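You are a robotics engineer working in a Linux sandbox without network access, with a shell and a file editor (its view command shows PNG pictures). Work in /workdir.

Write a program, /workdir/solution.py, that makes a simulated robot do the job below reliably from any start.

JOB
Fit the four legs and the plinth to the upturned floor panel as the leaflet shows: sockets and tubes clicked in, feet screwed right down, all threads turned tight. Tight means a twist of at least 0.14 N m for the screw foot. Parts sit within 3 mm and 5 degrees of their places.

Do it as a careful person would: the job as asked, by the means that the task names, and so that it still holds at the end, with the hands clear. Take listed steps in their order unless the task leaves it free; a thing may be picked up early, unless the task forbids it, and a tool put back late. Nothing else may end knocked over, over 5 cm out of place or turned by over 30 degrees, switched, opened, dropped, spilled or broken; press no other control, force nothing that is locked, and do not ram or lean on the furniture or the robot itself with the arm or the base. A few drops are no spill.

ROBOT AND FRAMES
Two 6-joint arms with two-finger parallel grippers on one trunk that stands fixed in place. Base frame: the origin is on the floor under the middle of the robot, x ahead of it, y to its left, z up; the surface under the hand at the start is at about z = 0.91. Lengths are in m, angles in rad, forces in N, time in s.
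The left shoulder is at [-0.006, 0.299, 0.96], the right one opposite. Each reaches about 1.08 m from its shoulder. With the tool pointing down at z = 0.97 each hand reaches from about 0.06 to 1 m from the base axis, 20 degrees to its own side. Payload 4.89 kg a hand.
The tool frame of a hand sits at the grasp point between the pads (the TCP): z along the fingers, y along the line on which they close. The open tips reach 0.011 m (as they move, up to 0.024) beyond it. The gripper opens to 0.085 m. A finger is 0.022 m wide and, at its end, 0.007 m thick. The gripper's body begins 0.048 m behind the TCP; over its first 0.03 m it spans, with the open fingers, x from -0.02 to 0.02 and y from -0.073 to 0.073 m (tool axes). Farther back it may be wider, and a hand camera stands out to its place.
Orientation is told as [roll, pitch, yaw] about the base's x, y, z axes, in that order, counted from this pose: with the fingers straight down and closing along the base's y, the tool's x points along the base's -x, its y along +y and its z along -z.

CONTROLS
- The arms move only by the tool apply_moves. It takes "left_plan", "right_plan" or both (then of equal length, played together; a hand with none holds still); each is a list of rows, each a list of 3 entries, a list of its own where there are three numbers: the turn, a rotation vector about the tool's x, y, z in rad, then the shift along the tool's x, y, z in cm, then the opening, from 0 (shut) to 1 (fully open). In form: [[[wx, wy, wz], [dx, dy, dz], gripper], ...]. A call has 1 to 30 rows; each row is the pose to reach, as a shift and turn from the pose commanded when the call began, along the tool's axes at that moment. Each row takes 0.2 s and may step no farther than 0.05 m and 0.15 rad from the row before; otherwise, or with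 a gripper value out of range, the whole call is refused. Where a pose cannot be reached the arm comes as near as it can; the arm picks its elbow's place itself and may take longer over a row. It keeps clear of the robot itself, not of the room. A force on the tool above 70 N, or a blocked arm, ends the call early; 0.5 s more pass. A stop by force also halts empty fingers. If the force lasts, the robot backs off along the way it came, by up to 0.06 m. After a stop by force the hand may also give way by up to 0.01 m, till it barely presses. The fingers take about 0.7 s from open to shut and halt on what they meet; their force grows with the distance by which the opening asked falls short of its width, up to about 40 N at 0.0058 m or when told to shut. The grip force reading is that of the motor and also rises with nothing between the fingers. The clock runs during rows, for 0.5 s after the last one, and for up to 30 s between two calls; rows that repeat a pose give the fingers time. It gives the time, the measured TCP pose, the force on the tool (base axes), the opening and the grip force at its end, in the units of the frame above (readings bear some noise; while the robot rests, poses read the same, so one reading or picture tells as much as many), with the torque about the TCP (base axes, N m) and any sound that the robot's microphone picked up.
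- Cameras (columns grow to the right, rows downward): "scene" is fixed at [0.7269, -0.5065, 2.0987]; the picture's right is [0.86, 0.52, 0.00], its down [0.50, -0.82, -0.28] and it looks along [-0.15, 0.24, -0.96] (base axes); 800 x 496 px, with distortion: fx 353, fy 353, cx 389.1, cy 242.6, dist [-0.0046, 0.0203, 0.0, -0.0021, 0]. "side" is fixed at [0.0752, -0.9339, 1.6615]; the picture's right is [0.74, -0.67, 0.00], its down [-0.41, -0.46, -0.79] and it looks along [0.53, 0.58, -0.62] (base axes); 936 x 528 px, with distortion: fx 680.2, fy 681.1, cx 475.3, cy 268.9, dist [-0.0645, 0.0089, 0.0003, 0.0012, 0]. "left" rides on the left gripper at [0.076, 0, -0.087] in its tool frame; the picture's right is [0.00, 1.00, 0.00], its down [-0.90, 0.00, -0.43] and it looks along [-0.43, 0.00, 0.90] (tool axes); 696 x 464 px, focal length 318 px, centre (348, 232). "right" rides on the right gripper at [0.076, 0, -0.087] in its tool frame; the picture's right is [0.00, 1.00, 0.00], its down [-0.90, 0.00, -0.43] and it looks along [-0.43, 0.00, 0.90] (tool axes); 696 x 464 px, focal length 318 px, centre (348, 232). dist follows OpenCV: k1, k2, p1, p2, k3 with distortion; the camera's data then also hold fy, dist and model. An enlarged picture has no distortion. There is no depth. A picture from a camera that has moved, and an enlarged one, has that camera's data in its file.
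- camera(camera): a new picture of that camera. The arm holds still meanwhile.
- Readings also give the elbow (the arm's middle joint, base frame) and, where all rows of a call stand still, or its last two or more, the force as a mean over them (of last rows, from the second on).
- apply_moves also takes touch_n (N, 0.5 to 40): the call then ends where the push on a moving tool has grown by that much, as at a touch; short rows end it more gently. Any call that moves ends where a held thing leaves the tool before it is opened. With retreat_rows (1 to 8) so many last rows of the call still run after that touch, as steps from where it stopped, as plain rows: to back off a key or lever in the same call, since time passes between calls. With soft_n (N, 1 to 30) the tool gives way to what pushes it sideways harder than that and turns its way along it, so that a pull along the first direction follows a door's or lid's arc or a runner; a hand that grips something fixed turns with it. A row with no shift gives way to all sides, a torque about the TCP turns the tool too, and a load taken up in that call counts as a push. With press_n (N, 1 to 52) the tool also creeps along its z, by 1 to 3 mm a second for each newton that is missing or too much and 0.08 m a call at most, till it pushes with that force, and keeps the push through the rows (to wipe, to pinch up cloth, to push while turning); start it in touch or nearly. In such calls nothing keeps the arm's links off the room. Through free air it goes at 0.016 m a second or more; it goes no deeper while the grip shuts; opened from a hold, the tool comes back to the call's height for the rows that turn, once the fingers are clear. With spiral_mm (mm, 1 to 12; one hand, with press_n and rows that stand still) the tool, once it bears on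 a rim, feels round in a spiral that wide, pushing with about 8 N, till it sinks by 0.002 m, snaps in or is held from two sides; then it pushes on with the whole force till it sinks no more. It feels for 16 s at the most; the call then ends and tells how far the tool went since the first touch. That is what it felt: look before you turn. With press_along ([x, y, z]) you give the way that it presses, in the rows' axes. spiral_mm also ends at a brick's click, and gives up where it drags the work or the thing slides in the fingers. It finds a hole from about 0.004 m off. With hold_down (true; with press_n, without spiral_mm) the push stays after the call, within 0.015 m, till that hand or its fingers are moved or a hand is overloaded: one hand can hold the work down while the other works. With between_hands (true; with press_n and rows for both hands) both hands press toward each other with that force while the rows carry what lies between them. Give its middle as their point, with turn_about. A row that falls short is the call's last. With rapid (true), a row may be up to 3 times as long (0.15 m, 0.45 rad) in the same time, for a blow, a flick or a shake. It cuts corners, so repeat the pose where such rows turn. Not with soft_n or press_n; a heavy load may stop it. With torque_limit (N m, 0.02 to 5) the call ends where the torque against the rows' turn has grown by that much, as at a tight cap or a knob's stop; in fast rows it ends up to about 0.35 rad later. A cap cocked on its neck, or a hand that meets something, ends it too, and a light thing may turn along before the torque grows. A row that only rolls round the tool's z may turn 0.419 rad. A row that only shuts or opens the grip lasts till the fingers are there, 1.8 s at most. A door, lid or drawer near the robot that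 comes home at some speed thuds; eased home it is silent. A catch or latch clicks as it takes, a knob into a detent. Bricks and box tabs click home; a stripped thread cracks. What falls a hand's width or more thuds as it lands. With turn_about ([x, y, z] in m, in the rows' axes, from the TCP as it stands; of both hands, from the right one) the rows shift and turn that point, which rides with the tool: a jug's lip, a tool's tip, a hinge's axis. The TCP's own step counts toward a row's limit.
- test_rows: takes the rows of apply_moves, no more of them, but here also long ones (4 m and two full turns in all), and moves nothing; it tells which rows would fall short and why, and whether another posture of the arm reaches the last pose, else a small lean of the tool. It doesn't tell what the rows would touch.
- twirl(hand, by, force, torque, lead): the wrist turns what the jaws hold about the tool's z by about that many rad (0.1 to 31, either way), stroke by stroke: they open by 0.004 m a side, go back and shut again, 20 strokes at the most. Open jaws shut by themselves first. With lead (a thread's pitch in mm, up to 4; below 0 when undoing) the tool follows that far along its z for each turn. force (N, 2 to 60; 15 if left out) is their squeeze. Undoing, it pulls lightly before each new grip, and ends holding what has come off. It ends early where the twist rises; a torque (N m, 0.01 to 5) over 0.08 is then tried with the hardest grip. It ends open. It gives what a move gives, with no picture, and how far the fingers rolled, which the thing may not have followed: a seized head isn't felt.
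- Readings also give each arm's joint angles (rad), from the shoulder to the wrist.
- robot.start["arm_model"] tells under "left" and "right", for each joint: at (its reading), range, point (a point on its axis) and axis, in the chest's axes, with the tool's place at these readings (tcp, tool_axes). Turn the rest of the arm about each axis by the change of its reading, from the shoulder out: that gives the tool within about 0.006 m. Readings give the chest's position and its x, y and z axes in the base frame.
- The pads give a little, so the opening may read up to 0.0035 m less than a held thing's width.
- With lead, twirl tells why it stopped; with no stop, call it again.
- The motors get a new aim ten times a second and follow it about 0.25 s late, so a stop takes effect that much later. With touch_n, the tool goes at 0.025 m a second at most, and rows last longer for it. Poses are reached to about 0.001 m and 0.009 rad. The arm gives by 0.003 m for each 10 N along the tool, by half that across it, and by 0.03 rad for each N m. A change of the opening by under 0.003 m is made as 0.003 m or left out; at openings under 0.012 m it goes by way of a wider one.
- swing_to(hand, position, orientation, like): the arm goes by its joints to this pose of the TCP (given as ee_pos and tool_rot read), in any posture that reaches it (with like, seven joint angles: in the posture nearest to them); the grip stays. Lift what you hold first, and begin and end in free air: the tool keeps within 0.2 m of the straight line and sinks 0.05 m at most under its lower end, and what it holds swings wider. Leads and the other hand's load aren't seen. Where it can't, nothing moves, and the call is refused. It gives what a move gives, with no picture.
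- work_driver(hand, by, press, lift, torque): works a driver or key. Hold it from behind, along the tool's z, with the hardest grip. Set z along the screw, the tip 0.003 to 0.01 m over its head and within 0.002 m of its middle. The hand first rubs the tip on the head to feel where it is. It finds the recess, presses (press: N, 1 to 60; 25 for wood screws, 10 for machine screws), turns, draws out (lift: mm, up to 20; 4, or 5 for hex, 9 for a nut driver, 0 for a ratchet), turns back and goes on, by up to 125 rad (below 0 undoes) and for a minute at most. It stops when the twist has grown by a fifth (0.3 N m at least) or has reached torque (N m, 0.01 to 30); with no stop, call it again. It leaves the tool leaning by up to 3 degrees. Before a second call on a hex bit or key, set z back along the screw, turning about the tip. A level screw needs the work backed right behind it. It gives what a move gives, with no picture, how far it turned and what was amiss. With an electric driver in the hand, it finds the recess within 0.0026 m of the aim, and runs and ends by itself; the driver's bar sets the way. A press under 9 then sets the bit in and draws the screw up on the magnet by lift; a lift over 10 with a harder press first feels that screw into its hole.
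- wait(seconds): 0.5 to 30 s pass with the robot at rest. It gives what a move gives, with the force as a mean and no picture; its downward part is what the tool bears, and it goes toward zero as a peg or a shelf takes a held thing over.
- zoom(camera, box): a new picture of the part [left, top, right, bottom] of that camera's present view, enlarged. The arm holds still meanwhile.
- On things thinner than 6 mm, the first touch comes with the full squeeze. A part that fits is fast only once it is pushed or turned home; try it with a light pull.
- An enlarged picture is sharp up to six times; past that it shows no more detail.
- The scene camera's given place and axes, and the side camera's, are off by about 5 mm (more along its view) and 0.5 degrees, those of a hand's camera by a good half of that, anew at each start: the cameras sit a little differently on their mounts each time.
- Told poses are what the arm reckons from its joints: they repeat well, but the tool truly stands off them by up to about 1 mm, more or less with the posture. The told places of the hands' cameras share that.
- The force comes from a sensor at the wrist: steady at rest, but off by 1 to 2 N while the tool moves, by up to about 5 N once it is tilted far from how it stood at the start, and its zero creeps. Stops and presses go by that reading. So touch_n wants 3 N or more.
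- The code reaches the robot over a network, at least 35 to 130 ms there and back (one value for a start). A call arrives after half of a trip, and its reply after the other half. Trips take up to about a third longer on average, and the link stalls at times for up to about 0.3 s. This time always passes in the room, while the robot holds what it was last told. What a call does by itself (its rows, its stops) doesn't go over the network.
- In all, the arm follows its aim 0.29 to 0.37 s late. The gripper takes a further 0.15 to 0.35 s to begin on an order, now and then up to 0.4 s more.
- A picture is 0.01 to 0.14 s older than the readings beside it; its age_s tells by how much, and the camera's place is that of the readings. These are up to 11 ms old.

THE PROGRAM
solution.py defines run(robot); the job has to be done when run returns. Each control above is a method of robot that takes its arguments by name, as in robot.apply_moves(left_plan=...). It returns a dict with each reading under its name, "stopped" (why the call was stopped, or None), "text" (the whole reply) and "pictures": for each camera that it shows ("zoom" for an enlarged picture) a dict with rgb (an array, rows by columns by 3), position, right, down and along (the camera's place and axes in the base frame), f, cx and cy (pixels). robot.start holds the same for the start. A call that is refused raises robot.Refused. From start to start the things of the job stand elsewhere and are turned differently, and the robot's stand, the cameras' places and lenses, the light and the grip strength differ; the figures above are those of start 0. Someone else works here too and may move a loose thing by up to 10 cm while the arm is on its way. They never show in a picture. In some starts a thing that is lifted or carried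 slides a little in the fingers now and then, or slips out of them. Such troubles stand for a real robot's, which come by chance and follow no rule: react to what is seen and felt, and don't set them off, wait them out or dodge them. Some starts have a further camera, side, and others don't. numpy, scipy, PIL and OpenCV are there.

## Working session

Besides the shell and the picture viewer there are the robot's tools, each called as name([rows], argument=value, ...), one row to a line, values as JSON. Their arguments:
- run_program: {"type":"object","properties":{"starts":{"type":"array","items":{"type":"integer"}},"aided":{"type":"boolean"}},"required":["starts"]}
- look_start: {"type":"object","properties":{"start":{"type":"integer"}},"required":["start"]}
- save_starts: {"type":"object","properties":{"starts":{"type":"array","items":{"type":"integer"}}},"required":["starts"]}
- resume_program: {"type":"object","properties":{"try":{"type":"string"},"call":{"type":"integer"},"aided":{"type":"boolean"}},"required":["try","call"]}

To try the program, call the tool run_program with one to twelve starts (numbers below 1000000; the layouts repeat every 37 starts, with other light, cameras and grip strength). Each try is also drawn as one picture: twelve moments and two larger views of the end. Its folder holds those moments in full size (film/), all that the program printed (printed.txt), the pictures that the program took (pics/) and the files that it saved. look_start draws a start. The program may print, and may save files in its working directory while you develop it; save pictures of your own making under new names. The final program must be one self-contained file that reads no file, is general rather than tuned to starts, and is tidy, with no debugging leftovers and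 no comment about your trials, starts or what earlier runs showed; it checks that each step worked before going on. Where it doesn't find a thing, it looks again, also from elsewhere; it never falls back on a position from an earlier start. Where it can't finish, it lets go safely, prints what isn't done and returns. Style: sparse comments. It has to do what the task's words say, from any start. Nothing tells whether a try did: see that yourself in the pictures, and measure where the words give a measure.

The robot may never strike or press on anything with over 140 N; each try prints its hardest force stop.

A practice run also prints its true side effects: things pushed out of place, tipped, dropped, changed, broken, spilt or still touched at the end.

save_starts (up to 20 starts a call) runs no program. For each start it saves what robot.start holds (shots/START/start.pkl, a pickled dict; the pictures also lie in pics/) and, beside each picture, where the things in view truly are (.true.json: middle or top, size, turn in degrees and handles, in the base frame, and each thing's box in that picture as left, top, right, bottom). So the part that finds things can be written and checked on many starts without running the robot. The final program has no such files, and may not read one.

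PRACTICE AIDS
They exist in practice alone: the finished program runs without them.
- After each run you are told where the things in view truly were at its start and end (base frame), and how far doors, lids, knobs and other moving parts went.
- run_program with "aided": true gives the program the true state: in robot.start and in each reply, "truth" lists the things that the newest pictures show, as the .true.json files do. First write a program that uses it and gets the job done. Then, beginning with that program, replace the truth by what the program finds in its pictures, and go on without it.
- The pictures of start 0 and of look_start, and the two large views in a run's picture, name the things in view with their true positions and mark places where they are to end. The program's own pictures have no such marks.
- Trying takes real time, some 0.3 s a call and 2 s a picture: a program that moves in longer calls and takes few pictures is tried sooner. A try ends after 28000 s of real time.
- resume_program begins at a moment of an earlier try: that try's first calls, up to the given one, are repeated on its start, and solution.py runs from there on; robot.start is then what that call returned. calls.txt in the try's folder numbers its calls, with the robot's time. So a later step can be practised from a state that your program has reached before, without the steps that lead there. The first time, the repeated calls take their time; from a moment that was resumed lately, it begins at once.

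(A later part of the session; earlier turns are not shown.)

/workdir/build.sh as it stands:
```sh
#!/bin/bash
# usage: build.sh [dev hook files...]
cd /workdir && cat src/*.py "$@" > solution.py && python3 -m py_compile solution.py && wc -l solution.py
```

```bash
cd /workdir && cat src/h_plinth.py
```

```text
# ---------------------------------------------------------------- the plinth

RING_WIDTH, BOARD_WIDTH = 0.0415, 0.016
RING_GRIPS = grid(rad([36, 42, 48, 54, 60]), rad(np.arange(-36, 37, 6)))
PINCHES = grid(rad([0, 14, 21, 28]), rad([0, 20, -20, 35, -35, 45, -45, 54, -54]), rad([90, -90]))
OVER_TUBES = PANEL_Z + LEG.height + 0.016
CLIPS_OVER_TUBES = OVER_TUBES - CLIP_Z + 0.006
STAND_OFF = along(EZ, -0.05)


def through(*poses, step=0.04, angle=0.13):
    return np.concatenate([poses[0][None]] + [line(a, b, step, angle) for a, b in zip(poses, poses[1:])])


def between(tops, z):
    """The plinth's pose at that height with its clips over these two points."""
    return at_height(pose(np.mean(tops, 0), axes(EZ, np.cross(tops[0] - tops[1], EZ))), z)


def unbroken(arm, T):
    """Whether the arm can follow the poses (first axis) without a joint going round."""
    q, within = arm.solve(T)
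    return within.all(0) & (np.abs(np.diff(q, axis=0)) < 0.6).all((0, -1))


class Carrier(Screwer):
    """Carries the plinth by its two clips and slides these down over the front tubes."""

    def plinth_way(self, start, **steps):
        seat = self.plinth_seat()
        height = OVER_TUBES if (inv(seat) @ start)[0, 3] < 0 else CLIPS_OVER_TUBES + 0.006
        return through(start, at_height(start, height), at_height(seat, height), seat, **steps)

    def plan_rings(self, start):
        """Each hand's pose in the plinth's frame as it holds a clip, and the cost."""
        way, bodies, options = self.plinth_way(start, step=0.05), self.bodies(PLINTH), []
        for arm in self.arms:
            G = pose((0, arm.side * CLIP_Y, CLIP_Z)) @ turn(EZ, RING_GRIPS[:, 1]) @ turn(EY, -RING_GRIPS[:, 0]) @ TOP @ along(EZ, -0.006)
            T = np.concatenate([[start @ G @ STAND_OFF], way[:, None] @ G, [way[-1] @ G @ STAND_OFF]])
            usable = np.flatnonzero(unbroken(arm, T))
            T, opened = T[:, usable], RING_WIDTH + 0.018
            room = np.minimum(arm.clearance(T, RING_WIDTH, bodies).min(0, initial=1),
                              arm.clearance(T[[0, 1, -2, -1]], opened, bodies).min(0, initial=1))
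            room = np.minimum(room, arm.clearance(T[1], opened, [Body(BOARD, start)]))
            cost = strain(arm, T).max(0, initial=0) * 0.5 + 100 * (0.009 - room).clip(0) + 2 * np.abs(RING_GRIPS[usable, 0] - 0.78)
            options.append([(c, RING_GRIPS[i, 1], G[i]) for c, i, r in zip(cost, usable, room) if r > 0.002])
        pairs = sorted(((a[0] + b[0] + 4 * max(0, 0.8 - abs(a[1] - b[1])), a[2], b[2]) for a, b in itertools.product(*options)),
                       key=lambda pair: pair[0])
        left, right = self.arms
        for cost, a, b in pairs:
            if all(left.clearance(T @ a @ back, RING_WIDTH + 0.018, [], right.bulk(T @ b @ back)) > 0.012
                   for T in (way[0], way[-1]) for back in (STAND_OFF, pose())):
                return {left: a, right: b}, cost
        return None, np.inf

    def carry(self, grips, poses, **options):
        """Moves the plinth through these poses; grips gives each hand's pose in its frame."""
        stopped = self.play({arm: poses @ G for arm, G in grips.items()}, **options)
        self.plinth = poses[-1] if not stopped else pose(np.mean([(arm.T @ inv(G))[:3, 3] for arm, G in grips.items()], 0), poses[-1][:3, :3])
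        if not all(arm.holds for arm in grips):
            raise Mishap('the plinth slipped from the fingers')
        return stopped

    def check_standing(self, pictures, spread=(0.003, 0.003, 0, 0, 0, 0.01)):
        seen, agreement = fit(pictures, PLINTH, self.plinth, spread, self.scenery(*PLINTH), (0.005, 0.003, 0.002, 0.0015))
        log('standing', agreement, 1e3 * (seen - self.plinth)[:3, 3], np.degrees(rotvec(inv(self.plinth) @ seen)), plinth=seen)
        if agreement < 0.35:
            raise Mishap('the plinth is not where it was')
        self.plinth = seen

    def measure_front_legs(self):
        tops = []
        for hole in (0, 1):
            self.check_leg(hole)
            tops.append(self.seat(TUBE, hole)[:3, 3])
        self.panel = between(tops, PANEL_Z) @ along(EX, -HOLES[0, 0])

    def take_rings(self):
        grips = self.plan_rings(self.plinth)[0]
        if grips is None:
            raise Mishap('the clips cannot be reached')
        goals = {arm: self.plinth @ G @ STAND_OFF for arm, G in grips.items()}
        for arm in self.arms:
            self.clear_away(arm)
        for arm in self.arms + self.arms[:1]:
            arm.opening, arm.width = RING_WIDTH + 0.018, RING_WIDTH
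            if not arm.is_at(goals[arm]):
                self.travel(arm, goals[arm])
        if not all(arm.is_at(goals[arm]) for arm in self.arms):
            raise Mishap("the hands are in each other's way")
        self.check_standing([self.picture(arm) for arm in self.arms])
        if not self.reach({arm: self.plinth @ G for arm, G in grips.items()}, 5):
            raise Mishap('a clip could not be reached')
        self.grip(0, *self.arms)
        log('gripped', [1e3 * arm.gap for arm in self.arms], *[arm.force for arm in self.arms])
        if not all(arm.holds for arm in self.arms):
            raise Mishap('a clip was not gripped')
        return grips

    def aim_rings(self, grips):
        """Sees how the plinth hangs in the hands, and gives its pose over the tubes as seen through the clips."""
        pictures = [self.picture(arm) for arm in self.arms]
        seen, agreement = fit(pictures, PLINTH, self.plinth, (0.002, 0.001, 0, 0.001, 0.08, 0.008), (),
                              (0.006, 0.004, 0.002, 0.0015), self.plinth @ along(EZ, CLIP_Z))
        log('hangs', agreement, 1e3 * ((seen - self.plinth) @ [0, 0, CLIP_Z, 1])[:3], np.degrees(rotvec(inv(self.plinth) @ seen)), plinth=seen)
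        if agreement > 0.3:
            grips.update({arm: inv(seen) @ self.plinth @ G for arm, G in grips.items()})
            self.plinth = seen
        tops = []
        for hole, picture in enumerate(pictures):
            leg = self.panel @ pose(HOLES[hole])
            top, agreement = fit([picture], [LEG], leg, (0.003, 0.003, 0, 0, 0, 0), self.plinth_bodies()[1:], (0.007, 0.005, 0.003, 0.002, 0.001))
            log('top', agreement, 1e3 * (top - leg)[:2, 3])
            tops.append((top if agreement > 0.4 else leg)[:3, 3])
        return between(tops, CLIPS_OVER_TUBES)

    def lower(self, grips, T):
        """Lowers the plinth to that pose, or until it rests on something; tells how much too high it is."""
        for _ in range(3):
            height = self.plinth[2, 3]
            self.carry(grips, line(self.plinth, along(EZ, -0.005) @ T, 0.003), touch_n=8)
            log('lowered plinth', 1e3 * (self.plinth - T)[2, 3], *[arm.force for arm in grips])
            if (self.plinth - T)[2, 3] < 0.003 or height - self.plinth[2, 3] < 0.001:
                break
        return (self.plinth - T)[2, 3]

    def slide_on(self, grips):
        way = self.plinth_way(self.plinth, step=0.02, angle=0.06)
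        self.carry(grips, way[1:np.flatnonzero(way[:, 2, 3] > CLIPS_OVER_TUBES)[-1] + 1])
        for shift in np.array([(0, 0), (0, 0), (1, 0), (-1, 0), (0, 1), (0, -1)]) * 0.0015:
            for _ in range(2):
                before, goal = self.plinth, pose((*shift, 0)) @ self.aim_rings(grips)
                self.carry(grips, line(self.plinth, goal))
                if norm((goal - before)[:2, 3]) < 0.0025:
                    break
            if self.lower(grips, at_height(goal, PANEL_Z)) < 0.012:
                return
            self.carry(grips, line(self.plinth, goal, 0.01))
        raise Mishap('the clips do not go over the tubes')

    def stand_down(self, grips, T):
        self.carry(grips, line(self.plinth, along(EZ, 0.012) @ T, 0.02))
        self.lower(grips, T)
        self.release(grips)
        self.plinth = at_height(self.plinth, T[2, 3])

    def put_back(self, grips, start):
        """Stands the plinth where it was taken; if a hand has lost it, sets it down where it is."""
        if all(arm.holds for arm in grips):
            height = self.plinth_way(start)[:, 2, 3].max()
            self.carry(grips, through(self.plinth, at_height(self.plinth, height), at_height(start, height), step=0.02, angle=0.06)[1:])
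            return self.stand_down(grips, start)
        for arm in grips:
            if arm.holds:
                self.move(arm, at_height(arm.T, TRAY_Z + CLIP_Z), 0.004, touch_n=8)
        self.release(grips)

    def release(self, grips):
        self.grip(max(arm.width for arm in grips) + 0.02, *grips)
        self.play({arm: line(arm.T, arm.T @ STAND_OFF, 0.02) for arm in grips})

    def check_plinth(self):
        seat = self.plinth_seat()
        pictures = self.plinth_views(self.arm_for(seat[:3, 3]), seat[:3, 3] + [0.03, 0, 0.05])
        self.follow_panel(pictures)
        seat = self.plinth_seat()
        seen, agreement = fit_plinth(pictures, seat, self.scenery(*PLINTH), (0.004, 0.004, 0.002, 0.02, 0.05, 0.02), (0.008, 0.005, 0.003, 0.002))
        miss = norm((Body(BOARD, seen).middle - Body(BOARD, seat).middle) * [1, 1, 0.5])
        log('plinth on', agreement, 1e3 * (seen - seat)[:3, 3], np.degrees(rotvec(inv(seat) @ seen)), 1e3 * miss, plinth=seen)
        if agreement < 0.35 or miss > 0.006:
            raise Mishap('the plinth does not sit in its place')
        self.plinth_fitted = True

    def refind_plinth(self):
        middle = self.panel[:3, 3]
        places = [(middle + 0.3 * EX, 0.22), (middle, 0.15)]
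        if self.plinth is not None:
            places.insert(0, (Body(BOARD, self.plinth).middle, 0.12))
        for centre, reach in places:
            pictures = [p for arm in self.arms for p in self.plinth_views(arm, centre * [1, 1, 0] + EZ)]
            if self.spot_plinth(pictures, centre, reach):
                return
        raise Mishap('the plinth was not found standing')

    def advance_plinth(self):
        self.refind_panel()
        self.refind_plinth()
        if self.plan_rings(self.plinth)[0] is None:
            return self.turn_plinth()
        self.measure_front_legs()
        grips = self.take_rings()
        start = self.plinth
        try:
            self.slide_on(grips)
        except Mishap:
            self.put_back(grips, start)
            raise
        self.release(grips)
        self.check_plinth()

    def parking_places(self, g):
        """Those of the rows of x, y and yaw at which the plinth can stand on the panel."""
        T = self.panel @ pose(g * [1, 1, 0]) @ turn(EZ, g[:, 2])
        balls = np.concatenate([shape.balls for shape in PLINTH])
        return T[np.min([(b.distance(place(T, balls[:, :3])) - balls[:, 3]).min(1) for b in self.legs() + self.loose], 0) > 0.008]

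    def ways_to(self, park, lifted, start):
        landing, height = along(EZ, 0.015) @ park, OVER_TUBES + 0.01
        yaw = rotvec(inv(start) @ park)[2]
        if abs(yaw) < 0.6:
            yield lifted, at_height(line(lifted, park, 0.001)[::-1][:60][-1], PANEL_Z + 0.035), along(EZ, 0.03) @ park, landing
        for x, y, share, angle in grid([0, -0.1], [0, 0.1, -0.1], [0, 0.35, 0.7], [yaw, yaw - 2 * np.pi * np.sign(yaw)]):
            spot = at_height(pose(self.panel[:3, 3] + [x, y, 0], start[:3, :3]), height)
            turning = spot @ turn(EZ, [0, angle / 2, angle]) @ along(EX, -BOARD_X)
            risen = at_height(pose(share * (turning[0] - start)[:3, 3]) @ start, height)
            if abs(angle) < 4:
                yield lifted, risen, *turning, at_height(park, height), landing

    def plan_pinch(self, start, parks):
        """An arm, its pinch on the board's top edge, its opening, and the plinth's way to one of the parking places.

        A board that is too far off is first tipped towards the robot by the open hand.
        """
        bodies, top, toward = self.bodies(PLINTH + (STAND,)), along(EX, BOARD_X) @ along(EZ, BOARD_TOP), np.sign(start[0, 0])
        hinge = along(EX, BOARD_X - toward * BOARD_WIDTH / 2)
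        for (tip, tilt, side), arm in itertools.product(PINCHES, self.arms):
            G = top @ along(EZ, 0.009 * abs(tilt) - 0.016) @ turn(EX, tilt) @ TOP @ turn(EZ, side) @ along(EZ, -0.005)
            tipped = start @ hinge @ turn(EY, -toward * tip) @ inv(hinge)
            hook = pose(((start - tipped) @ top)[:3, 3]) @ tipped
            bulk, opening = self.other(arm).bulk(self.other(arm).rest), BOARD_WIDTH + 0.028 + 0.03 * tip

            def open_room(T, board):
                return arm.clearance(T @ G @ along(EZ, [-0.04, 0]), opening, bodies + [Body(BOARD, board)], bulk).min() > 0.003

            if not open_room(hook, start):
                continue
            held = [Body(shape, inv(G)) for shape in PLINTH]
            for park in [p for p in parks if open_room(p, p)][:5]:
                for stops in self.ways_to(park, tipped @ along(EZ, 0.045), start):
                    way = through(*stops, step=0.03, angle=0.11)
                    if unbroken(arm, np.r_[[hook, tipped], way] @ G) and arm.clearance(way @ G, BOARD_WIDTH, bodies, bulk, held).min() > 0.006:
                        return arm, G, opening, np.r_[[hook, tipped], way, [park]]
        return None

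    def plan_turn(self, start):
        """How to stand the plinth where it can be taken by its clips, or else nearer than it is."""
        parks = self.parking_places(np.r_[grid([-0.056, -0.066], span(0.1, 0.02), span(0.2, 0.1)), grid([0.07], span(0.1, 0.1), [0])])
        costs = np.array([self.plan_rings(T)[1] + 8 * abs((T - self.panel)[1, 3]) for T in parks])
        nearer = self.parking_places(grid([0.016, 0.165], [0, 0.05, -0.05, 0.09, -0.09], [np.pi]))
        return (self.plan_pinch(start, parks[np.argsort(costs)[:np.isfinite(costs).sum()]])
                or self.plan_pinch(start, nearer[nearer[:, 0, 3] < start[0, 3] - 0.05]))

    def turn_plinth(self):
        """Takes the board by its top edge and stands it on the panel."""
        plan = self.plan_turn(self.plinth)
        if plan is None:
            raise Mishap('the plinth cannot be taken as it stands')
        arm, G, arm.opening, way = plan
        arm.width, planned = BOARD_WIDTH, self.plinth
        log('turn', arm.name, np.degrees(np.arccos(-G[2, 2] * 0.99999)), np.degrees(rotvec(inv(planned) @ way[1])), (inv(self.panel) @ way[-1])[:2, 3], len(way))
        self.clear_away(self.other(arm))
        self.travel(arm, way[0] @ G @ along(EZ, -0.04))
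        self.check_standing([self.picture(arm)], (0.002, 0.002, 0, 0, 0, 0.003))
        hook, tipped, lifted = self.plinth @ inv(planned) @ way[:3]
        if not self.reach({arm: hook @ G}, 4):
            raise Mishap('the board could not be reached')
        self.move(arm, tipped @ G, 0.003)
        self.grip(0, arm)
        log('pinched', 1e3 * arm.gap, arm.force, arm.torque)
        self.carry({arm: G}, line(tipped, lifted, 0.006))
        log('lifted', arm.force, arm.torque)
        self.carry({arm: G}, way[3:-1])
        log('turned', arm.force, arm.torque)
        self.stand_down({arm: G}, way[-1])
```

```bash
cd /workdir && ./build.sh dev/log.py && cat lg.sh res.sh ed.py t_v.py | head -70
```

```text
2047 solution.py
#!/bin/bash
# condensed log: only things of note
for r in "$@"; do echo "== $r"; python3 - "$r" <<'P'
import sys,re,glob
for l in open(glob.glob('/workdir/runs/'+sys.argv[1]+'/log.txt')[0]):
    w=l.split(); l=l.rstrip()
    if len(w)<4: print(l[:160]); continue
    tag=w[3]
    num=lambda i: float(w[i])
    try:
        if tag=='lowered' and w[4]=='plinth' and num(5)<3: continue
        if tag=='plinth' and w[4]!='on' and num(4)>.45: continue
        if tag in('nip','panel','gripped','plan','stroke','held','listed','top','lifted','turned','tighten'): continue
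        if tag=='press' and (w[4]!='50' or 'snap' in l): continue
        if tag=='TEXT' and 'snap' in l: continue
        if tag=='inspect' and num(5)>.65 and 'ERR' in l and max(abs(x) for x in eval(re.search(r'ERR (\[.*?\])',l).group(1)))<3.5: continue
        if tag=='inspect' and num(5)>.65 and 'ERR' not in l: continue
        if tag=='before' and num(4)>.55 and num(5)<3: continue
        if tag=='in' and num(5)>.55 and abs(eval(re.findall(r'\[.*?\]',l)[1])[1])<5: continue
        if tag=='target' and num(4)>.5: continue
        if tag=='lowered' and w[4]=='4': continue
        if tag=='twist' and (num(4)<.15 or .22<num(4)<.5): continue
        if tag in('hangs','standing') and num(4)>.5: continue
        if tag=='slid' and num(4)<3: continue
    except Exception: pass
    print(l[:190])
P
done
#!/bin/bash
# res.sh run call [extra hook files]
echo "RESUME=('$1',$2)" > /tmp/res.py; shift; shift
cat src/*.py /tmp/res.py dev/log.py "$@" > solution.py
def sub(p,*pairs):
    p='/workdir/src/'+p; s=open(p).read()
    for a,b in pairs:
        if isinstance(a,tuple):
            i=s.index(a[0]); j=s.index(a[1],i) if a[1] else len(s); s=s[:i]+b+s[j:]
        else:
            assert a in s,a; s=s.replace(a,b)
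    open(p,'w').write(s)
from rv import *
import sys
ims=[]
for a in sys.argv[1:]:
    run,ks=a.split(':'); r=Run(run)
    for k in map(int,ks.split(',')):
        im=(255*(r.pic(k).rgb/255)**.7).astype(np.uint8)[...,::-1].copy(); cv2.putText(im,run[-7:]+' %d'%k,(5,25),0,.8,(0,255,255),2); ims.append(im)
mont(ims,2 if len(ims)<5 else 3,size=(696,464) if len(ims)<5 else (540,360))
```

run_program(starts=[38,60,43,44,47,62,46,49], aided=true)

```text
start 38: the program ran to its end; ended at 1238 s after 589 calls; force stops 0; side effects: none; picture: runs/023_start38/film.png
truly, at the start (base frame, m): unit floor panel middle [0.639, 0.0, 0.928], turned -90.0 degrees; plinth board middle [0.904, 0.055, 0.991], turned -94.0 degrees; leg socket middle [0.541, 0.26, 0.947], turned -90.0 degrees; leg socket middle [0.566, 0.42, 0.932], turned 56.0 degrees; leg socket middle [0.499, -0.302, 0.941], turned -36.0 degrees; leg socket middle [0.501, -0.423, 0.932], turned -172.0 degrees; leg tube middle [0.612, 0.318, 0.935], turned -56.0 degrees; leg tube middle [0.734, 0.431, 0.926], turned 89.0 degrees; leg tube middle [0.623, -0.286, 0.935], turned -45.0 degrees; leg tube middle [0.693, -0.329, 0.935], turned -45.0 degrees; screw foot middle [0.686, 0.288, 0.944], turned 139.0 degrees; screw foot middle [0.83, 0.332, 0.933], turned 91.0 degrees; screw foot middle [0.712, -0.263, 0.944], turned 104.0 degrees; screw foot middle [0.825, -0.309, 0.933], turned -118.0 degrees; leg parts board middle [0.639, 0.0, 0.925], turned -90.0 degrees
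truly, at the end (base frame, m): unit floor panel middle [0.638, 0.002, 0.928], turned -90.0 degrees; plinth board middle [0.711, 0.002, 1.009], turned -90.0 degrees; leg socket middle [0.683, 0.132, 0.948], turned -6.0 degrees; leg socket middle [0.533, 0.131, 0.948], turned -14.0 degrees; leg socket middle [0.533, -0.129, 0.948], turned -12.0 degrees; leg socket middle [0.683, -0.128, 0.948], turned -89.0 degrees; leg tube middle [0.533, 0.131, 1.0], turned 41.0 degrees; leg tube middle [0.683, 0.132, 1.0], turned 98.0 degrees; leg tube middle [0.683, -0.128, 1.0], turned -154.0 degrees; leg tube middle [0.533, -0.129, 1.0], turned -64.0 degrees; screw foot middle [0.683, 0.132, 1.062], turned -143.0 degrees; screw foot middle [0.533, 0.131, 1.062], turned 102.0 degrees; screw foot middle [0.683, -0.128, 1.062], turned 21.0 degrees; screw foot middle [0.533, -0.129, 1.062], turned -172.0 degrees
All parts are fitted.
end t=1238 calls 589 pics 121 cpu 59

start 60: the program ran to its end; ended at 1145 s after 481 calls; force stops 0; side effects: none; picture: runs/023_start60/film.png
truly, at the start (base frame, m): unit floor panel middle [0.739, -0.15, 0.928], turned -90.0 degrees; plinth board middle [1.003, -0.153, 0.991], turned -91.0 degrees; leg socket middle [0.596, 0.092, 0.941], turned -136.0 degrees; leg socket middle [0.64, 0.255, 0.938], turned -175.0 degrees; leg socket middle [0.583, -0.485, 0.94], turned -20.0 degrees; leg socket middle [0.67, -0.575, 0.932], turned -17.0 degrees; leg tube middle [0.708, 0.111, 0.935], turned -120.0 degrees; leg tube middle [0.779, 0.135, 0.935], turned 149.0 degrees; leg tube middle [0.713, -0.419, 0.935], turned -114.0 degrees; leg tube middle [0.765, -0.569, 0.932], turned -90.0 degrees; screw foot middle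 [0.931, 0.17, 0.929], turned 70.0 degrees; screw foot middle [0.86, 0.327, 0.935], turned -153.0 degrees; screw foot middle [0.822, -0.496, 0.945], turned -140.0 degrees; screw foot middle [0.782, -0.406, 0.944], turned 16.0 degrees
truly, at the end (base frame, m): unit floor panel middle [0.74, -0.15, 0.928], turned -90.0 degrees; plinth board middle [0.905, -0.146, 0.969], turned -106.0 degrees; leg socket middle [0.634, -0.02, 0.948], turned -178.0 degrees; leg socket middle [0.784, -0.02, 0.948], turned 91.0 degrees; leg socket middle [0.634, -0.28, 0.948], turned 114.0 degrees; leg socket middle [0.784, -0.28, 0.948], turned 66.0 degrees; leg tube middle [0.634, -0.02, 1.0], turned 151.0 degrees; leg tube middle [0.784, -0.02, 1.0], turned 151.0 degrees; leg tube middle [0.634, -0.28, 1.0], turned -177.0 degrees; leg tube middle [0.784, -0.28, 1.0], turned -77.0 degrees; screw foot middle [0.931, 0.17, 0.929], turned 70.0 degrees; screw foot middle [0.86, 0.327, 0.935], turned -153.0 degrees; screw foot middle [0.822, -0.496, 0.945], turned -140.0 degrees; screw foot middle [0.782, -0.406, 0.944], turned 16.0 degrees
Trying again: the plinth slipped from the fingers.
Trying again: the plinth was not found standing.
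Trying again: the plinth was not found standing.
Trying again: the plinth was not found standing.
Trying again: the plinth was not found standing.
Trying again: the plinth was not found standing.
Giving up: too many tries.
Not done: foot 1, foot 2, foot 3, foot 4, plinth.
end t=1145 calls 481 pics 145 cpu 116

start 43: the program ran to its end; ended at 1367 s after 675 calls; force stops 0; side effects: none; picture: runs/023_start43/film.png
truly, at the start (base frame, m): unit floor panel middle [0.639, 0.0, 0.928], turned -90.0 degrees; plinth board middle [0.933, 0.015, 0.991], turned 86.0 degrees; leg socket middle [0.541, 0.26, 0.947], turned -90.0 degrees; leg socket middle [0.519, 0.419, 0.932], turned 24.0 degrees; leg socket middle [0.582, -0.246, 0.941], turned -60.0 degrees; leg socket middle [0.512, -0.413, 0.932], turned -39.0 degrees; leg tube middle [0.62, 0.26, 0.976], turned -120.0 degrees; leg tube middle [0.615, 0.337, 0.935], turned 21.0 degrees; leg tube middle [0.685, -0.346, 0.935], turned 63.0 degrees; leg tube middle [0.648, -0.408, 0.934], turned -90.0 degrees; screw foot middle [0.83, 0.289, 0.929], turned -94.0 degrees; screw foot middle [0.724, 0.361, 0.945], turned 127.0 degrees; screw foot middle [0.804, -0.315, 0.944], turned -5.0 degrees; screw foot middle [0.73, -0.414, 0.935], turned 29.0 degrees; leg parts board middle [0.639, 0.0, 0.925], turned -90.0 degrees
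truly, at the end (base frame, m): unit floor panel middle [0.632, 0.011, 0.928], turned -92.0 degrees; plinth board middle [0.703, 0.009, 1.009], turned -91.0 degrees; leg socket middle [0.531, 0.145, 0.948], turned -110.0 degrees; leg socket middle [0.681, 0.14, 0.948], turned 107.0 degrees; leg socket middle [0.523, -0.115, 0.948], turned -48.0 degrees; leg socket middle [0.672, -0.12, 0.948], turned 59.0 degrees; leg tube middle [0.531, 0.145, 1.0], turned 93.0 degrees; leg tube middle [0.681, 0.14, 1.0], turned 53.0 degrees; leg tube middle [0.523, -0.115, 1.0], turned -53.0 degrees; leg tube middle [0.672, -0.12, 1.0], turned -169.0 degrees; screw foot middle [0.531, 0.145, 1.062], turned -107.0 degrees; screw foot middle [0.681, 0.14, 1.062], turned 122.0 degrees; screw foot middle [0.523, -0.115, 1.062], turned 0.0 degrees; screw foot middle [0.672, -0.12, 1.062], turned -67.0 degrees
Trying again: the plinth does not sit in its place.
All parts are fitted.
end t=1367 calls 675 pics 156 cpu 67

start 44: the program ran to its end; ended at 952 s after 474 calls; force stops 0; side effects: none; picture: runs/023_start44/film.png
truly, at the start (base frame, m): unit floor panel middle [0.589, -0.1, 0.928], turned -90.0 degrees; plinth board middle [0.866, 0.079, 0.991], turned 78.0 degrees; leg socket middle [0.491, 0.16, 0.947], turned -90.0 degrees; leg socket middle [0.447, 0.244, 0.941], turned -112.0 degrees; leg socket middle [0.491, -0.36, 0.947], turned -90.0 degrees; leg socket middle [0.424, -0.463, 0.938], turned -17.0 degrees; leg tube middle [0.622, 0.195, 0.935], turned 52.0 degrees; leg tube middle [0.632, 0.26, 0.935], turned -75.0 degrees; leg tube middle [0.632, -0.394, 0.935], turned -38.0 degrees; leg tube middle [0.601, -0.45, 0.976],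 turned -90.0 degrees; screw foot middle [0.712, 0.16, 0.945], turned -90.0 degrees; screw foot middle [0.574, 0.315, 0.935], turned -98.0 degrees; screw foot middle [0.781, -0.489, 0.929], turned -103.0 degrees; screw foot middle [0.673, -0.463, 0.945], turned -31.0 degrees; leg parts board middle [0.589, -0.1, 0.925], turned -90.0 degrees
truly, at the end (base frame, m): unit floor panel middle [0.589, -0.1, 0.928], turned -90.0 degrees; plinth board middle [0.55, 0.005, 1.009], turned -78.0 degrees; leg socket middle [0.633, 0.03, 0.948], turned -152.0 degrees; leg socket middle [0.483, 0.029, 0.948], turned -160.0 degrees; leg socket middle [0.633, -0.23, 0.948], turned -3.0 degrees; leg socket middle [0.483, -0.231, 0.948], turned 6.0 degrees; leg tube middle [0.633, 0.03, 1.0], turned 150.0 degrees; leg tube middle [0.483, 0.029, 1.0], turned 45.0 degrees; leg tube middle [0.633, -0.23, 1.0], turned -60.0 degrees; leg tube middle [0.483, -0.231, 1.0], turned -20.0 degrees; screw foot middle [0.712, 0.16, 0.945], turned -90.0 degrees; screw foot middle [0.575, 0.315, 0.935], turned -98.0 degrees; screw foot middle [0.781, -0.489, 0.929], turned -103.0 degrees; screw foot middle [0.673, -0.463, 0.945], turned -31.0 degrees
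Trying again: a clip could not be reached.
Trying again: a clip could not be reached.
Trying again: a clip could not be reached.
Trying again: a clip could not be reached.
Trying again: a clip could not be reached.
Trying again: a clip could not be reached.
Giving up: too many tries.
Not done: foot 1, foot 2, foot 3, foot 4, plinth.
end t=952 calls 474 pics 140 cpu 51

start 47: the program ran to its end; ended at 1292 s after 633 calls; force stops 0; side effects: none; picture: runs/023_start47/film.png
truly, at the start (base frame, m): unit floor panel middle [0.689, 0.0, 0.928], turned -90.0 degrees; plinth board middle [0.921, 0.007, 0.991], turned 87.0 degrees; leg socket middle [0.53, 0.248, 0.94], turned 73.0 degrees; leg socket middle [0.614, 0.418, 0.932], turned 103.0 degrees; leg socket middle [0.53, -0.319, 0.94], turned 171.0 degrees; leg socket middle [0.623, -0.42, 0.932], turned -69.0 degrees; leg tube middle [0.675, 0.273, 0.935], turned 2.0 degrees; leg tube middle [0.729, 0.362, 0.935], turned -74.0 degrees; leg tube middle [0.669, -0.291, 0.935], turned -37.0 degrees; leg tube middle [0.728, -0.376, 0.935], turned -10.0 degrees; screw foot middle [0.767, 0.239, 0.944], turned 15.0 degrees; screw foot middle [0.88, 0.365, 0.929], turned 94.0 degrees; screw foot middle [0.76, -0.26, 0.944], turned -13.0 degrees; screw foot middle [0.854, -0.309, 0.944], turned -32.0 degrees; leg parts board middle [0.689, 0.0, 0.925], turned -90.0 degrees
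truly, at the end (base frame, m): unit floor panel middle [0.691, -0.001, 0.928], turned -90.0 degrees; plinth board middle [0.763, -0.002, 1.009], turned -91.0 degrees; leg socket middle [0.586, 0.129, 0.948], turned -158.0 degrees; leg socket middle [0.736, 0.129, 0.948], turned -158.0 degrees; leg socket middle [0.584, -0.131, 0.948], turned -149.0 degrees; leg socket middle [0.734, -0.131, 0.948], turned 25.0 degrees; leg tube middle [0.586, 0.129, 1.0], turned 40.0 degrees; leg tube middle [0.736, 0.129, 1.0], turned 153.0 degrees; leg tube middle [0.734, -0.131, 1.0], turned -65.0 degrees; leg tube middle [0.584, -0.131, 1.0], turned -48.0 degrees; screw foot middle [0.736, 0.129, 1.062], turned 29.0 degrees; screw foot middle [0.586, 0.129, 1.062], turned 81.0 degrees; screw foot middle [0.734, -0.131, 1.062], turned -66.0 degrees; screw foot middle [0.584, -0.131, 1.062], turned -23.0 degrees
Trying again: a foot is no longer where it was.
All parts are fitted.
end t=1292 calls 633 pics 136 cpu 60

start 62: the program ran to its end; ended at 1325 s after 628 calls; force stops 0; side effects: none; picture: runs/023_start62/film.png
truly, at the start (base frame, m): unit floor panel middle [0.677, -0.008, 0.928], turned -90.0 degrees; plinth board middle [0.922, 0.157, 0.991], turned 85.0 degrees; leg socket middle [0.619, 0.291, 0.941], turned -29.0 degrees; leg socket middle [0.6, 0.434, 0.936], turned 125.0 degrees; leg socket middle [0.582, -0.268, 0.947], turned -90.0 degrees; leg socket middle [0.623, -0.367, 0.941], turned 139.0 degrees; leg tube middle [0.736, 0.238, 0.935], turned -12.0 degrees; leg tube middle [0.735, 0.4, 0.934], turned 90.0 degrees; leg tube middle [0.692, -0.267, 0.976], turned -90.0 degrees; leg tube middle [0.726, -0.355, 0.935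], turned -32.0 degrees; screw foot middle [0.798, 0.253, 0.945], turned -90.0 degrees; screw foot middle [0.797, 0.343, 0.945], turned -90.0 degrees; screw foot middle [0.802, -0.267, 0.945], turned -90.0 degrees; screw foot middle [0.872, -0.365, 0.929], turned 61.0 degrees; leg parts board middle [0.677, -0.008, 0.925], turned -90.0 degrees
truly, at the end (base frame, m): unit floor panel middle [0.675, -0.013, 0.928], turned -90.0 degrees; plinth board middle [0.748, -0.013, 1.009], turned -90.0 degrees; leg socket middle [0.57, 0.117, 0.948], turned -35.0 degrees; leg socket middle [0.72, 0.117, 0.948], turned 152.0 degrees; leg socket middle [0.718, -0.143, 0.948], turned -157.0 degrees; leg socket middle [0.568, -0.143, 0.948], turned 146.0 degrees; leg tube middle [0.57, 0.117, 1.0], turned 78.0 degrees; leg tube middle [0.72, 0.117, 1.0], turned 55.0 degrees; leg tube middle [0.718, -0.143, 1.0], turned -9.0 degrees; leg tube middle [0.568, -0.143, 1.0], turned -52.0 degrees; screw foot middle [0.57, 0.117, 1.062], turned -126.0 degrees; screw foot middle [0.72, 0.117, 1.062], turned -109.0 degrees; screw foot middle [0.718, -0.143, 1.062], turned 143.0 degrees; screw foot middle [0.568, -0.143, 1.062], turned 42.0 degrees
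All parts are fitted.
end t=1325 calls 628 pics 131 cpu 55

start 46: the program ran to its end; ended at 1496 s after 698 calls; force stops 0; side effects: none; picture: runs/023_start46/film.png
truly, at the start (base frame, m): unit floor panel middle [0.639, -0.1, 0.928], turned -90.0 degrees; plinth board middle [0.889, -0.06, 0.991], turned -88.0 degrees; leg socket middle [0.481, 0.179, 0.94], turned -41.0 degrees; leg socket middle [0.507, 0.315, 0.931], turned -44.0 degrees; leg socket middle [0.475, -0.36, 0.94], turned -136.0 degrees; leg socket middle [0.533, -0.514, 0.931], turned -128.0 degrees; leg tube middle [0.605, 0.166, 0.935], turned 56.0 degrees; leg tube middle [0.7, 0.241, 0.935], turned -51.0 degrees; leg tube middle [0.608, -0.423, 0.976], turned -48.0 degrees; leg tube middle [0.643, -0.503, 0.934], turned -90.0 degrees; screw foot middle [0.676, 0.13, 0.944], turned -44.0 degrees; screw foot middle [0.629, 0.242, 0.944], turned 98.0 degrees; screw foot middle [0.761, -0.36, 0.945], turned -90.0 degrees; screw foot middle [0.681, -0.414, 0.944], turned 108.0 degrees; leg parts board middle [0.639, -0.1, 0.925], turned -90.0 degrees
truly, at the end (base frame, m): unit floor panel middle [0.637, -0.097, 0.928], turned -93.0 degrees; plinth board middle [0.71, -0.101, 1.009], turned -93.0 degrees; leg socket middle [0.538, 0.037, 0.948], turned 56.0 degrees; leg socket middle [0.687, 0.03, 0.948], turned -142.0 degrees; leg socket middle [0.526, -0.222, 0.948], turned -77.0 degrees; leg socket middle [0.676, -0.229, 0.948], turned -57.0 degrees; leg tube middle [0.538, 0.037, 1.0], turned 151.0 degrees; leg tube middle [0.687, 0.03, 1.0], turned 155.0 degrees; leg tube middle [0.526, -0.222, 1.0], turned -36.0 degrees; leg tube middle [0.676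, -0.229, 1.0], turned -152.0 degrees; screw foot middle [0.538, 0.037, 1.062], turned 42.0 degrees; screw foot middle [0.687, 0.03, 1.062], turned 56.0 degrees; screw foot middle [0.526, -0.222, 1.062], turned 130.0 degrees; screw foot middle [0.676, -0.229, 1.062], turned -108.0 degrees
Trying again: the left hand was stopped on its way: stopped in row 5 (left hand): the held thing left the tool; the commanded pose is now the measured one.
All parts are fitted.
end t=1496 calls 698 pics 163 cpu 124

start 49: the program ran to its end; ended at 1227 s after 594 calls; force stops 0; side effects: none; picture: runs/023_start49/film.png
truly, at the start (base frame, m): unit floor panel middle [0.589, -0.1, 0.928], turned -90.0 degrees; plinth board middle [0.835, -0.077, 0.991], turned -88.0 degrees; leg socket middle [0.449, 0.173, 0.941], turned 76.0 degrees; leg socket middle [0.451, 0.279, 0.941], turned 146.0 degrees; leg socket middle [0.429, -0.361, 0.94], turned -180.0 degrees; leg socket middle [0.425, -0.435, 0.938], turned 89.0 degrees; leg tube middle [0.575, 0.147, 0.935], turned 179.0 degrees; leg tube middle [0.557, 0.256, 0.935], turned 138.0 degrees; leg tube middle [0.567, -0.39, 0.935], turned 142.0 degrees; leg tube middle [0.636, -0.435, 0.935], turned 142.0 degrees; screw foot middle [0.771, 0.202, 0.935], turned 120.0 degrees; screw foot middle [0.635, 0.24, 0.944], turned -43.0 degrees; screw foot middle [0.582, -0.527, 0.929], turned 74.0 degrees; screw foot middle [0.739, -0.523, 0.929], turned 27.0 degrees; leg parts board middle [0.589, -0.1, 0.925], turned -90.0 degrees
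truly, at the end (base frame, m): unit floor panel middle [0.596, -0.099, 0.928], turned -89.0 degrees; plinth board middle [0.668, -0.098, 1.009], turned -89.0 degrees; leg socket middle [0.488, 0.03, 0.948], turned 37.0 degrees; leg socket middle [0.638, 0.032, 0.948], turned 115.0 degrees; leg socket middle [0.492, -0.23, 0.948], turned -92.0 degrees; leg socket middle [0.642, -0.228, 0.948], turned 89.0 degrees; leg tube middle [0.488, 0.03, 1.0], turned 38.0 degrees; leg tube middle [0.638, 0.032, 1.0], turned 41.0 degrees; leg tube middle [0.642, -0.228, 1.0], turned -47.0 degrees; leg tube middle [0.492, -0.23, 1.0], turned -47.0 degrees; screw foot middle [0.488, 0.03, 1.062], turned 117.0 degrees; screw foot middle [0.638, 0.032, 1.062], turned -63.0 degrees; screw foot middle [0.642, -0.228, 1.062], turned 175.0 degrees; screw foot middle [0.492, -0.23, 1.062], turned -14.0 degrees
Trying again: a tube slipped from the fingers.
All parts are fitted.
end t=1227 calls 594 pics 130 cpu 62
```

```bash
cd /workdir && grep -n -A40 " turn \| gripped \[" runs/023_start60/log.txt | cut -c1-200 | head -50; echo; grep -n -B6 -A14 " turn " runs/023_start44/log.txt | cut -c1-220 | head -60
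```

```text
108: 602.6 #278 p75 gripped [41.7, 41.7] [-4.6, 5.8, 3.8] [0.7, -2.8, 0.4]
109- 604.8 #279 p75 STOP stopped in row 8 (right hand): the held thing left the tool; the commanded pose is now the measured one
110- 613.6 #282 !! Trying again: the plinth slipped from the fingers.
111- 634.1 #290 p77 panel 0.6 [-2.2, -0.53] PERR [-1.4, 0.6]
112- 662.5 #301 p81 plinth 0.2 [0.83, -0.12, 0.92] [-0.0, -0.0, -16.2] ERR [-50.0, 13.7, 22.5] yaw -106.2/-106.0 tilt 30
113- 698.6 #313 p85 plinth 0.21 [0.83, -0.13, 0.91] [-0.0, 0.0, -15.9] ERR [-44.2, 9.0, 13.5] yaw -105.9/-106.0 tilt 30
114- 725.4 #324 p89 plinth 0.25 [0.8, -0.13, 0.94] [-0.0, -0.0, -6.8] ERR [-71.7, 13.8, 40.5] yaw -96.8/-106.0 tilt 30
115- 725.4 #324 !! Trying again: the plinth was not found standing.
116- 736.5 #329 p91 panel 0.6 [0.87, -0.56] PERR [-3.6, 0.0]
117- 765.0 #340 p95 plinth 0.19 [0.83, -0.13, 0.92] [-0.0, 0.0, -16.7] ERR [-49.8, 12.6, 22.5] yaw -106.7/-106.0 tilt 30
118- 801.0 #352 p99 plinth 0.2 [0.83, -0.13, 0.91] [-0.0, -0.0, -15.8] ERR [-44.6, 7.9, 13.5] yaw -105.8/-106.0 tilt 30
119- 827.7 #363 p103 plinth 0.23 [0.81, -0.11, 0.94] [-0.0, -0.0, -12.5] ERR [-63.1, 30.9, 40.5] yaw -102.5/-106.0 tilt 30
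120- 827.7 #363 !! Trying again: the plinth was not found standing.
121- 838.8 #368 p105 panel 0.63 [-0.55, 0.6] PERR [-2.7, -0.5]
122- 869.1 #379 p109 plinth 0.2 [0.83, -0.12, 0.92] [-0.0, 0.0, -16.9] ERR [-50.3, 12.9, 22.5] yaw -106.9/-106.0 tilt 30
123- 904.7 #391 p113 plinth 0.2 [0.83, -0.13, 0.91] [0.0, -0.0, -15.7] ERR [-44.8, 8.0, 13.5] yaw -105.7/-106.0 tilt 30
124- 931.5 #402 p117 plinth 0.23 [0.8, -0.13, 0.94] [-0.0, 0.0, -6.5] ERR [-72.0, 13.1, 40.5] yaw -96.5/-106.0 tilt 30
125- 931.5 #402 !! Trying again: the plinth was not found standing.
126- 942.4 #407 p119 panel 0.62 [0.14, -0.01] PERR [-3.3, 0.1]
127- 971.1 #418 p123 plinth 0.2 [0.83, -0.12, 0.92] [-0.0, 0.0, -16.9] ERR [-49.9, 13.1, 22.5] yaw -106.9/-106.0 tilt 30
128-1007.4 #430 p127 plinth 0.21 [0.83, -0.13, 0.91] [-0.0, 0.0, -15.9] ERR [-44.1, 8.8, 13.5] yaw -105.9/-106.0 tilt 30
129-1034.1 #441 p131 plinth 0.25 [0.81, -0.11, 0.94] [-0.0, -0.0, -11.5] ERR [-65.2, 32.4, 40.5] yaw -101.5/-106.0 tilt 30
130-1034.1 #441 !! Trying again: the plinth was not found standing.
131-1045.3 #446 p133 panel 0.63 [-0.07, 0.5] PERR [-3.2, 0.1]
132-1075.7 #457 p137 plinth 0.19 [0.83, -0.13, 0.92] [-0.0, -0.0, -16.1] ERR [-50.4, 12.3, 22.5] yaw -106.1/-106.0 tilt 30
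133-1111.9 #469 p141 plinth 0.21 [0.84, -0.11, 0.91] [-0.0, -0.0, -15.9] ERR [-39.5, 25.5, 13.5] yaw -105.9/-106.0 tilt 30
134-1139.4 #480 p145 plinth 0.23 [0.8, -0.13, 0.94] [-0.0, 0.0, -6.7] ERR [-72.8, 13.5, 40.5] yaw -96.7/-106.0 tilt 30
135-1139.4 #480 !! Trying again: the plinth was not found standing.
136-1139.4 #480 !! Giving up: too many tries.
137-1145.3 #481 !! Not done: foot 1, foot 2, foot 3, foot 4, plinth.
138-1145.3 #481 !! end t=1145 calls 481 pics 145 cpu 116

91- 456.7 #224 p61 lowered 4 [-0.34, 0.07, 2.38] [-0.3, -0.2, 0.4]
92- 458.3 #225 p61 press 32 [-1.1, 0.4, 23.0] 1027.1
93- 459.6 #226 p61 TEXT heard: snap
94- 459.6 #226 p61 press 48 [-2.5, 1.2, 31.0] 1022.0 sounds=heard: snap
95- 467.6 #233 p63 panel 0.81 [-0.08, -1.72] PERR [-0.5, -0.5]
96- 487.1 #243 p67 plinth 0.53 [0.89, 0.07, 0.92] [0.0, -0.0, 168.2] ERR [0.7, 0.5, 0.5] yaw 78.2/78.0 tilt 0
97: 487.1 #243 p67 turn left 20.0 [-0.0, 0.0, -0.0] [-0.07, 0.1] 56
98- 498.1 #246 p68 standing 0.72 [-0.75, 1.17, 0.0] [0.0, 0.0, 0.33] ERR [-0.1, 1.5, 0.5] yaw 78.5/78.0 tilt 0
99- 503.8 #249 p68 pinched 16.0 [0.1, 0.7, 0.5] [-0.08, -0.06, 0.06]
100- 506.2 #250 p68 lifted [-0.8, 0.3, -6.8] [-0.06, -0.09, 0.07]
101- 518.0 #252 p68 turned [0.5, 0.4, -5.8] [-0.07, 0.09, 0.0]
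102- 520.9 #254 p68 lowered plinth 0.26 [0.8, 0.4, -4.4]
103- 532.5 #261 p70 panel 0.77 [0.2, 0.06] PERR [-0.5, -2.3]
104- 548.8 #271 p74 plinth 0.64 [0.52, -0.0, 0.94] [0.0, -0.0, 11.5] ERR [1.2, -0.4, 0.5] yaw -78.5/-78.0 tilt 0
105- 558.9 #276 p76 panel 0.59 [0.12, 1.8] PERR [-0.3, -2.2]
106- 558.9 #276 p76 target 0.69 [-0.86, -0.3, -0.29] PERR [-0.2, -0.4]
107- 568.0 #281 p78 panel 0.69 [3.3, 0.1] PERR [-1.1, -0.7]
108- 568.0 #281 p78 target 0.68 [-1.21, 1.11, -1.29] PERR [2.2, -0.6]
109- 582.1 #287 p80 standing 0.52 [0.55, 0.36, -0.0] [-0.0, 0.0, 0.33] ERR [1.7, 0.2, 0.5] yaw -78.1/-78.0 tilt 0
110- 584.3 #288 p80 short [16.9, -0.3, -18.5] [11.1, 12.2, -19.0]
111- 585.4 #289 p80 short [16.0, -0.4, -17.0] [11.1, 11.8, -18.6]
```

```bash
cd /workdir && grep -n -A45 " turn " runs/023_start43/log.txt | cut -c1-220 | grep -v "panel \|target" | head -50; cat rv.py
```

```text
96: 510.1 #250 p72 turn left 20.0 [-0.0, 14.0, 0.0] [-0.07, 0.1] 52
97- 521.1 #253 p73 standing 0.43 [0.6, 3.5, -0.0] [-0.0, -0.0, -0.15] ERR [1.2, 2.7, 0.5] yaw 86.2/86.0 tilt 0
98- 528.0 #256 p73 pinched 15.8 [1.6, 1.0, 0.1] [-0.09, 0.31, -0.1]
99- 530.3 #257 p73 lifted [1.0, -0.8, -5.9] [0.14, 0.25, -0.02]
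100- 541.5 #259 p73 turned [0.3, -0.5, -7.6] [0.1, 0.04, 0.01]
101- 544.4 #261 p73 lowered plinth 0.4 [-0.6, -1.1, -6.7]
103- 573.4 #278 p79 plinth 0.71 [0.57, 0.1, 0.94] [-0.0, -0.0, 5.7] ERR [0.5, -0.1, 0.5] yaw -84.3/-84.0 tilt 0
108- 609.7 #294 p85 standing 0.62 [0.43, -0.21, -0.0] [0.0, -0.0, 0.08] ERR [0.9, -0.3, 0.5] yaw -84.2/-84.0 tilt 0
109- 614.9 #296 p85 gripped [42.1, 41.8] [2.4, -3.8, 0.8] [-1.3, -0.5, -2.7]
110- 619.1 #299 p87 hangs 0.68 [-0.3, -1.39, -0.0] [-0.0, 4.8, 0.3] ERR [2.4, -0.7, -1.2] yaw -89.7/-90.0 tilt 2
111- 619.1 #299 p87 top 0.78 [-0.04, -0.21]
112- 619.1 #299 p87 top 0.65 [0.05, 0.08]
113- 626.2 #301 p87 lowered plinth -5.0 [3.8, 2.2, 1.9] [-3.2, -5.9, -2.5]
114- 628.8 #303 p87 make way [-0.58, 0.58, 0.58] [15.7, 20.5, 30.0] 9.6
116- 641.9 #310 p89 plinth on 0.38 [-2.3, 4.5, -4.4] [0.4, -1.37, 1.37] 7.0 ERR [5.6, -5.7, -2.2] yaw -88.6/-92.0 tilt 3
117- 641.9 #310 !! Trying again: the plinth does not sit in its place.
119- 666.7 #324 p95 plinth 0.57 [0.67, 0.01, 0.93] [0.0, 0.0, -1.24] ERR [0.2, -0.8, -3.5] yaw -91.2/-92.0 tilt 3
124- 702.8 #339 p101 standing 0.53 [2.32, 0.87, 0.0] [-0.0, -0.0, 0.07] ERR [2.5, 0.1, -3.5] yaw -91.2/-92.0 tilt 3
125- 707.9 #341 p101 gripped [42.1, 42.1] [2.4, -1.2, 1.6] [-3.2, 3.0, -1.0]
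126- 709.8 #344 p103 hangs 0.59 [0.7, -0.49, -0.0] [-0.03, -0.5, 0.22] ERR [2.1, 0.0, -0.8] yaw -91.1/-91.0 tilt 1
127- 709.8 #344 p103 top 0.74 [-1.42, 0.14]
128- 709.8 #344 p103 top 0.65 [1.18, 0.83]
129- 717.2 #346 p103 lowered plinth -2.44 [2.7, -1.0, -0.4] [-1.7, 1.7, -0.5]
131- 731.7 #353 p105 plinth on 0.71 [-0.17, -0.72, -0.7] [-0.18, 0.03, 0.41] 0.39 ERR [0.2, -0.5, -0.2] yaw -90.7/-91.0 tilt 0
132- 752.2 #370 p113 listed [0.63, 0.39, 0.94] found=[('foot', np.float64(1.77)), ('foot', np.float64(1.77)), ('foot', np.float64(1.59)), ('foot', np.float64(1.58))]
133- 752.2 #370 p113 listed [0.63, -0.37, 0.94] found=[('foot', np.float64(1.83)), ('foot', np.float64(1.77)), ('foot', np.float64(1.59)), ('foot', np.float64(1.38))]
134- 762.0 #374 p115 inspect foot 0.88 [-0.31, -0.81, 0.1] ERR [0.3, -0.3, -0.2] tilt 0.4/0
135- 762.0 #374 p115 plan 0.57 0.45 0.0 [49.0, 0.0, 16.0, 0.0]
136- 767.1 #376 p116 before 0.81 0.86
137- 771.8 #378 p116 gripped 47.9
138- 787.2 #383 p117 in hand 0.62 [-1.44, 0.0, -1.46] [-0.02, 0.63, 0.0] ERR [0.5, 0.0, 1.4] tilt 0.7/1
141- 791.0 #385 p117 lowered 4 [0.1, -1.0, 9.6] [1.0, -0.7, 0.9]
--
152: 877.4 #427 p121 held turn [-0.21, 0.09, 0.46] stopped=stopped in row 2 (left hand): the torque
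153- 878.2 #428 p121 nip 0.14
154- 879.2 #429 p121 nip 0.21
155- 880.0 #430 p121 nip 0.21
156- 881.0 #431 p121 nip 0.26
157- 882.2 #432 p121 twist 0.26
160- 904.5 #445 p125 inspect foot 0.87 [0.28, -0.04, 1.27] ERR [0.5, -0.2, -0.4] tilt 2.7/3
161- 904.5 #445 p125 plan 0.6 2.71 0.0 [46.0, 0.0, 16.0, 0.0]
162- 907.1 #447 p126 before 0.85 0.25
163- 911.9 #449 p126 gripped 48.2
164- 932.7 #456 p128 in hand 0.75 [1.19, 0.83, 0.57] [0.1, 0.19, 0.01] ERR [0.8, 0.0, -0.3] tilt 0.2/1
167- 936.7 #458 p128 lowered 4 [-0.1, 1.0, 8.8] [-0.2, 1.5, 1.3]
170- 944.3 #464 p130 stroke 5.6 0.26 9.3
171- 961.1 #470 p130 turned 5.1 [-1.9, 2.9, -0.7]
172- 976.0 #477 p130 turned 5.1 [1.9, 2.6, 1.7]
173- 990.7 #484 p130 turned 5.1 [-0.3, 2.1, -0.1]
174-1003.8 #491 p130 turned 5.1 [2.1, 0.2, -2.4] stopped=stopped in row 6 (left hand): the torque
# view logged pictures with the model drawn in:  rv.py run pic pic ...   (state at the next call is drawn)
from off import *
import sys
def stream(f):
    f=open(f,'rb'); out=[]
    while True:
        try: out.append(pickle.load(f))
        except EOFError: return out
ALL={s.name:s for s in PARTS+(TRAY,LEAFLET,STAND,SHELF.shape,UNSEEN.shape)}
def log(*a,**k): pass
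class Rb:
    start={'pictures':{}}
for n,y in (('left',.56),('right',-.56)):
    Rb.start.update({n+'_tool_rot':[0,0,0],n+'_ee_pos':[.36,y,1.26],n+'_finger_gap':.085,n+'_wrist_force':[0,0,0],n+'_wrist_torque':[0,0,0]})
def mk(l):
    out=[]
    for n,T,sc in l: b=Body(ALL[n],T); b.score=sc; out.append(b)
    return out
def job_of(d):
    j=Job(Rb); j.panel,j.plinth,j.plinth_fitted=d['panel'],d['plinth'],d['plinth_fitted']; j.furniture={b.shape:b for b in [SHELF]+mk(d['furniture'][1:])}; j.loose=mk(d['loose'])
    j.fitted={ALL[n]:h for n,h in d['fitted'].items()}; j.secured={(ALL[n],h) for n,h in d['secured']}
    for a,e in zip(j.arms,d['arms']): a.lens,a.opening,a.width,a.load,a.T,a.gap=e['lens'],e['opening'],e['width'],mk(e['load']),e['T'],e['gap']
    return j
class Run:
    def __init__(s,name):
        s.dir=glob.glob('/workdir/runs/'+name+'*')[0] if not glob.glob('/workdir/runs/'+name) else '/workdir/runs/'+name
        s.pics={p['pic']:p for p in stream(s.dir+'/pics.pkl')}; s.states={d['n']:d for d in stream(s.dir+'/states.pkl')}
    def pic(s,k,j=None):
        e=s.pics[k]; j0=job_of(e['state']); d=dict(e['data']); d['rgb']=cv2.imdecode(d['rgb'],1)
        a=[a for a in j0.arms if a.name==e['cam']]
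        p=Picture(d,a[0],j0.other(a[0])) if a else Picture(d)
        return p
    def before(s,k): return job_of(s.pics[k]['state'])
    def after(s,k): return job_of(s.states.get(s.pics[k]['n'],s.pics[k]['state']))
if __name__=='__main__':
    r=Run(sys.argv[1]); ims=[]
    for k in map(int,sys.argv[2:]):
        p=r.pic(k); j=r.after(k)
        im=draw(p,[b for b in j.scenery() if b.shape.name not in('unseen','leaflet')]+([Body(BORES,j.panel)] if j.panel is not None else []),gamma=.6,scale=1.15)
        m=cv2.resize(p.fingers,im.shape[1::-1],interpolation=0); im[(m>0)&(cv2.erode(m,np.ones((3,3)))==0)]=(0,0,255)
        cv2.putText(im,str(k),(5,25),0,.9,(0,255,255),2); ims.append(im)
    mont(ims,2 if len(ims)<7 else 3,size=(800,533) if len(ims)<7 else (600,400))
```

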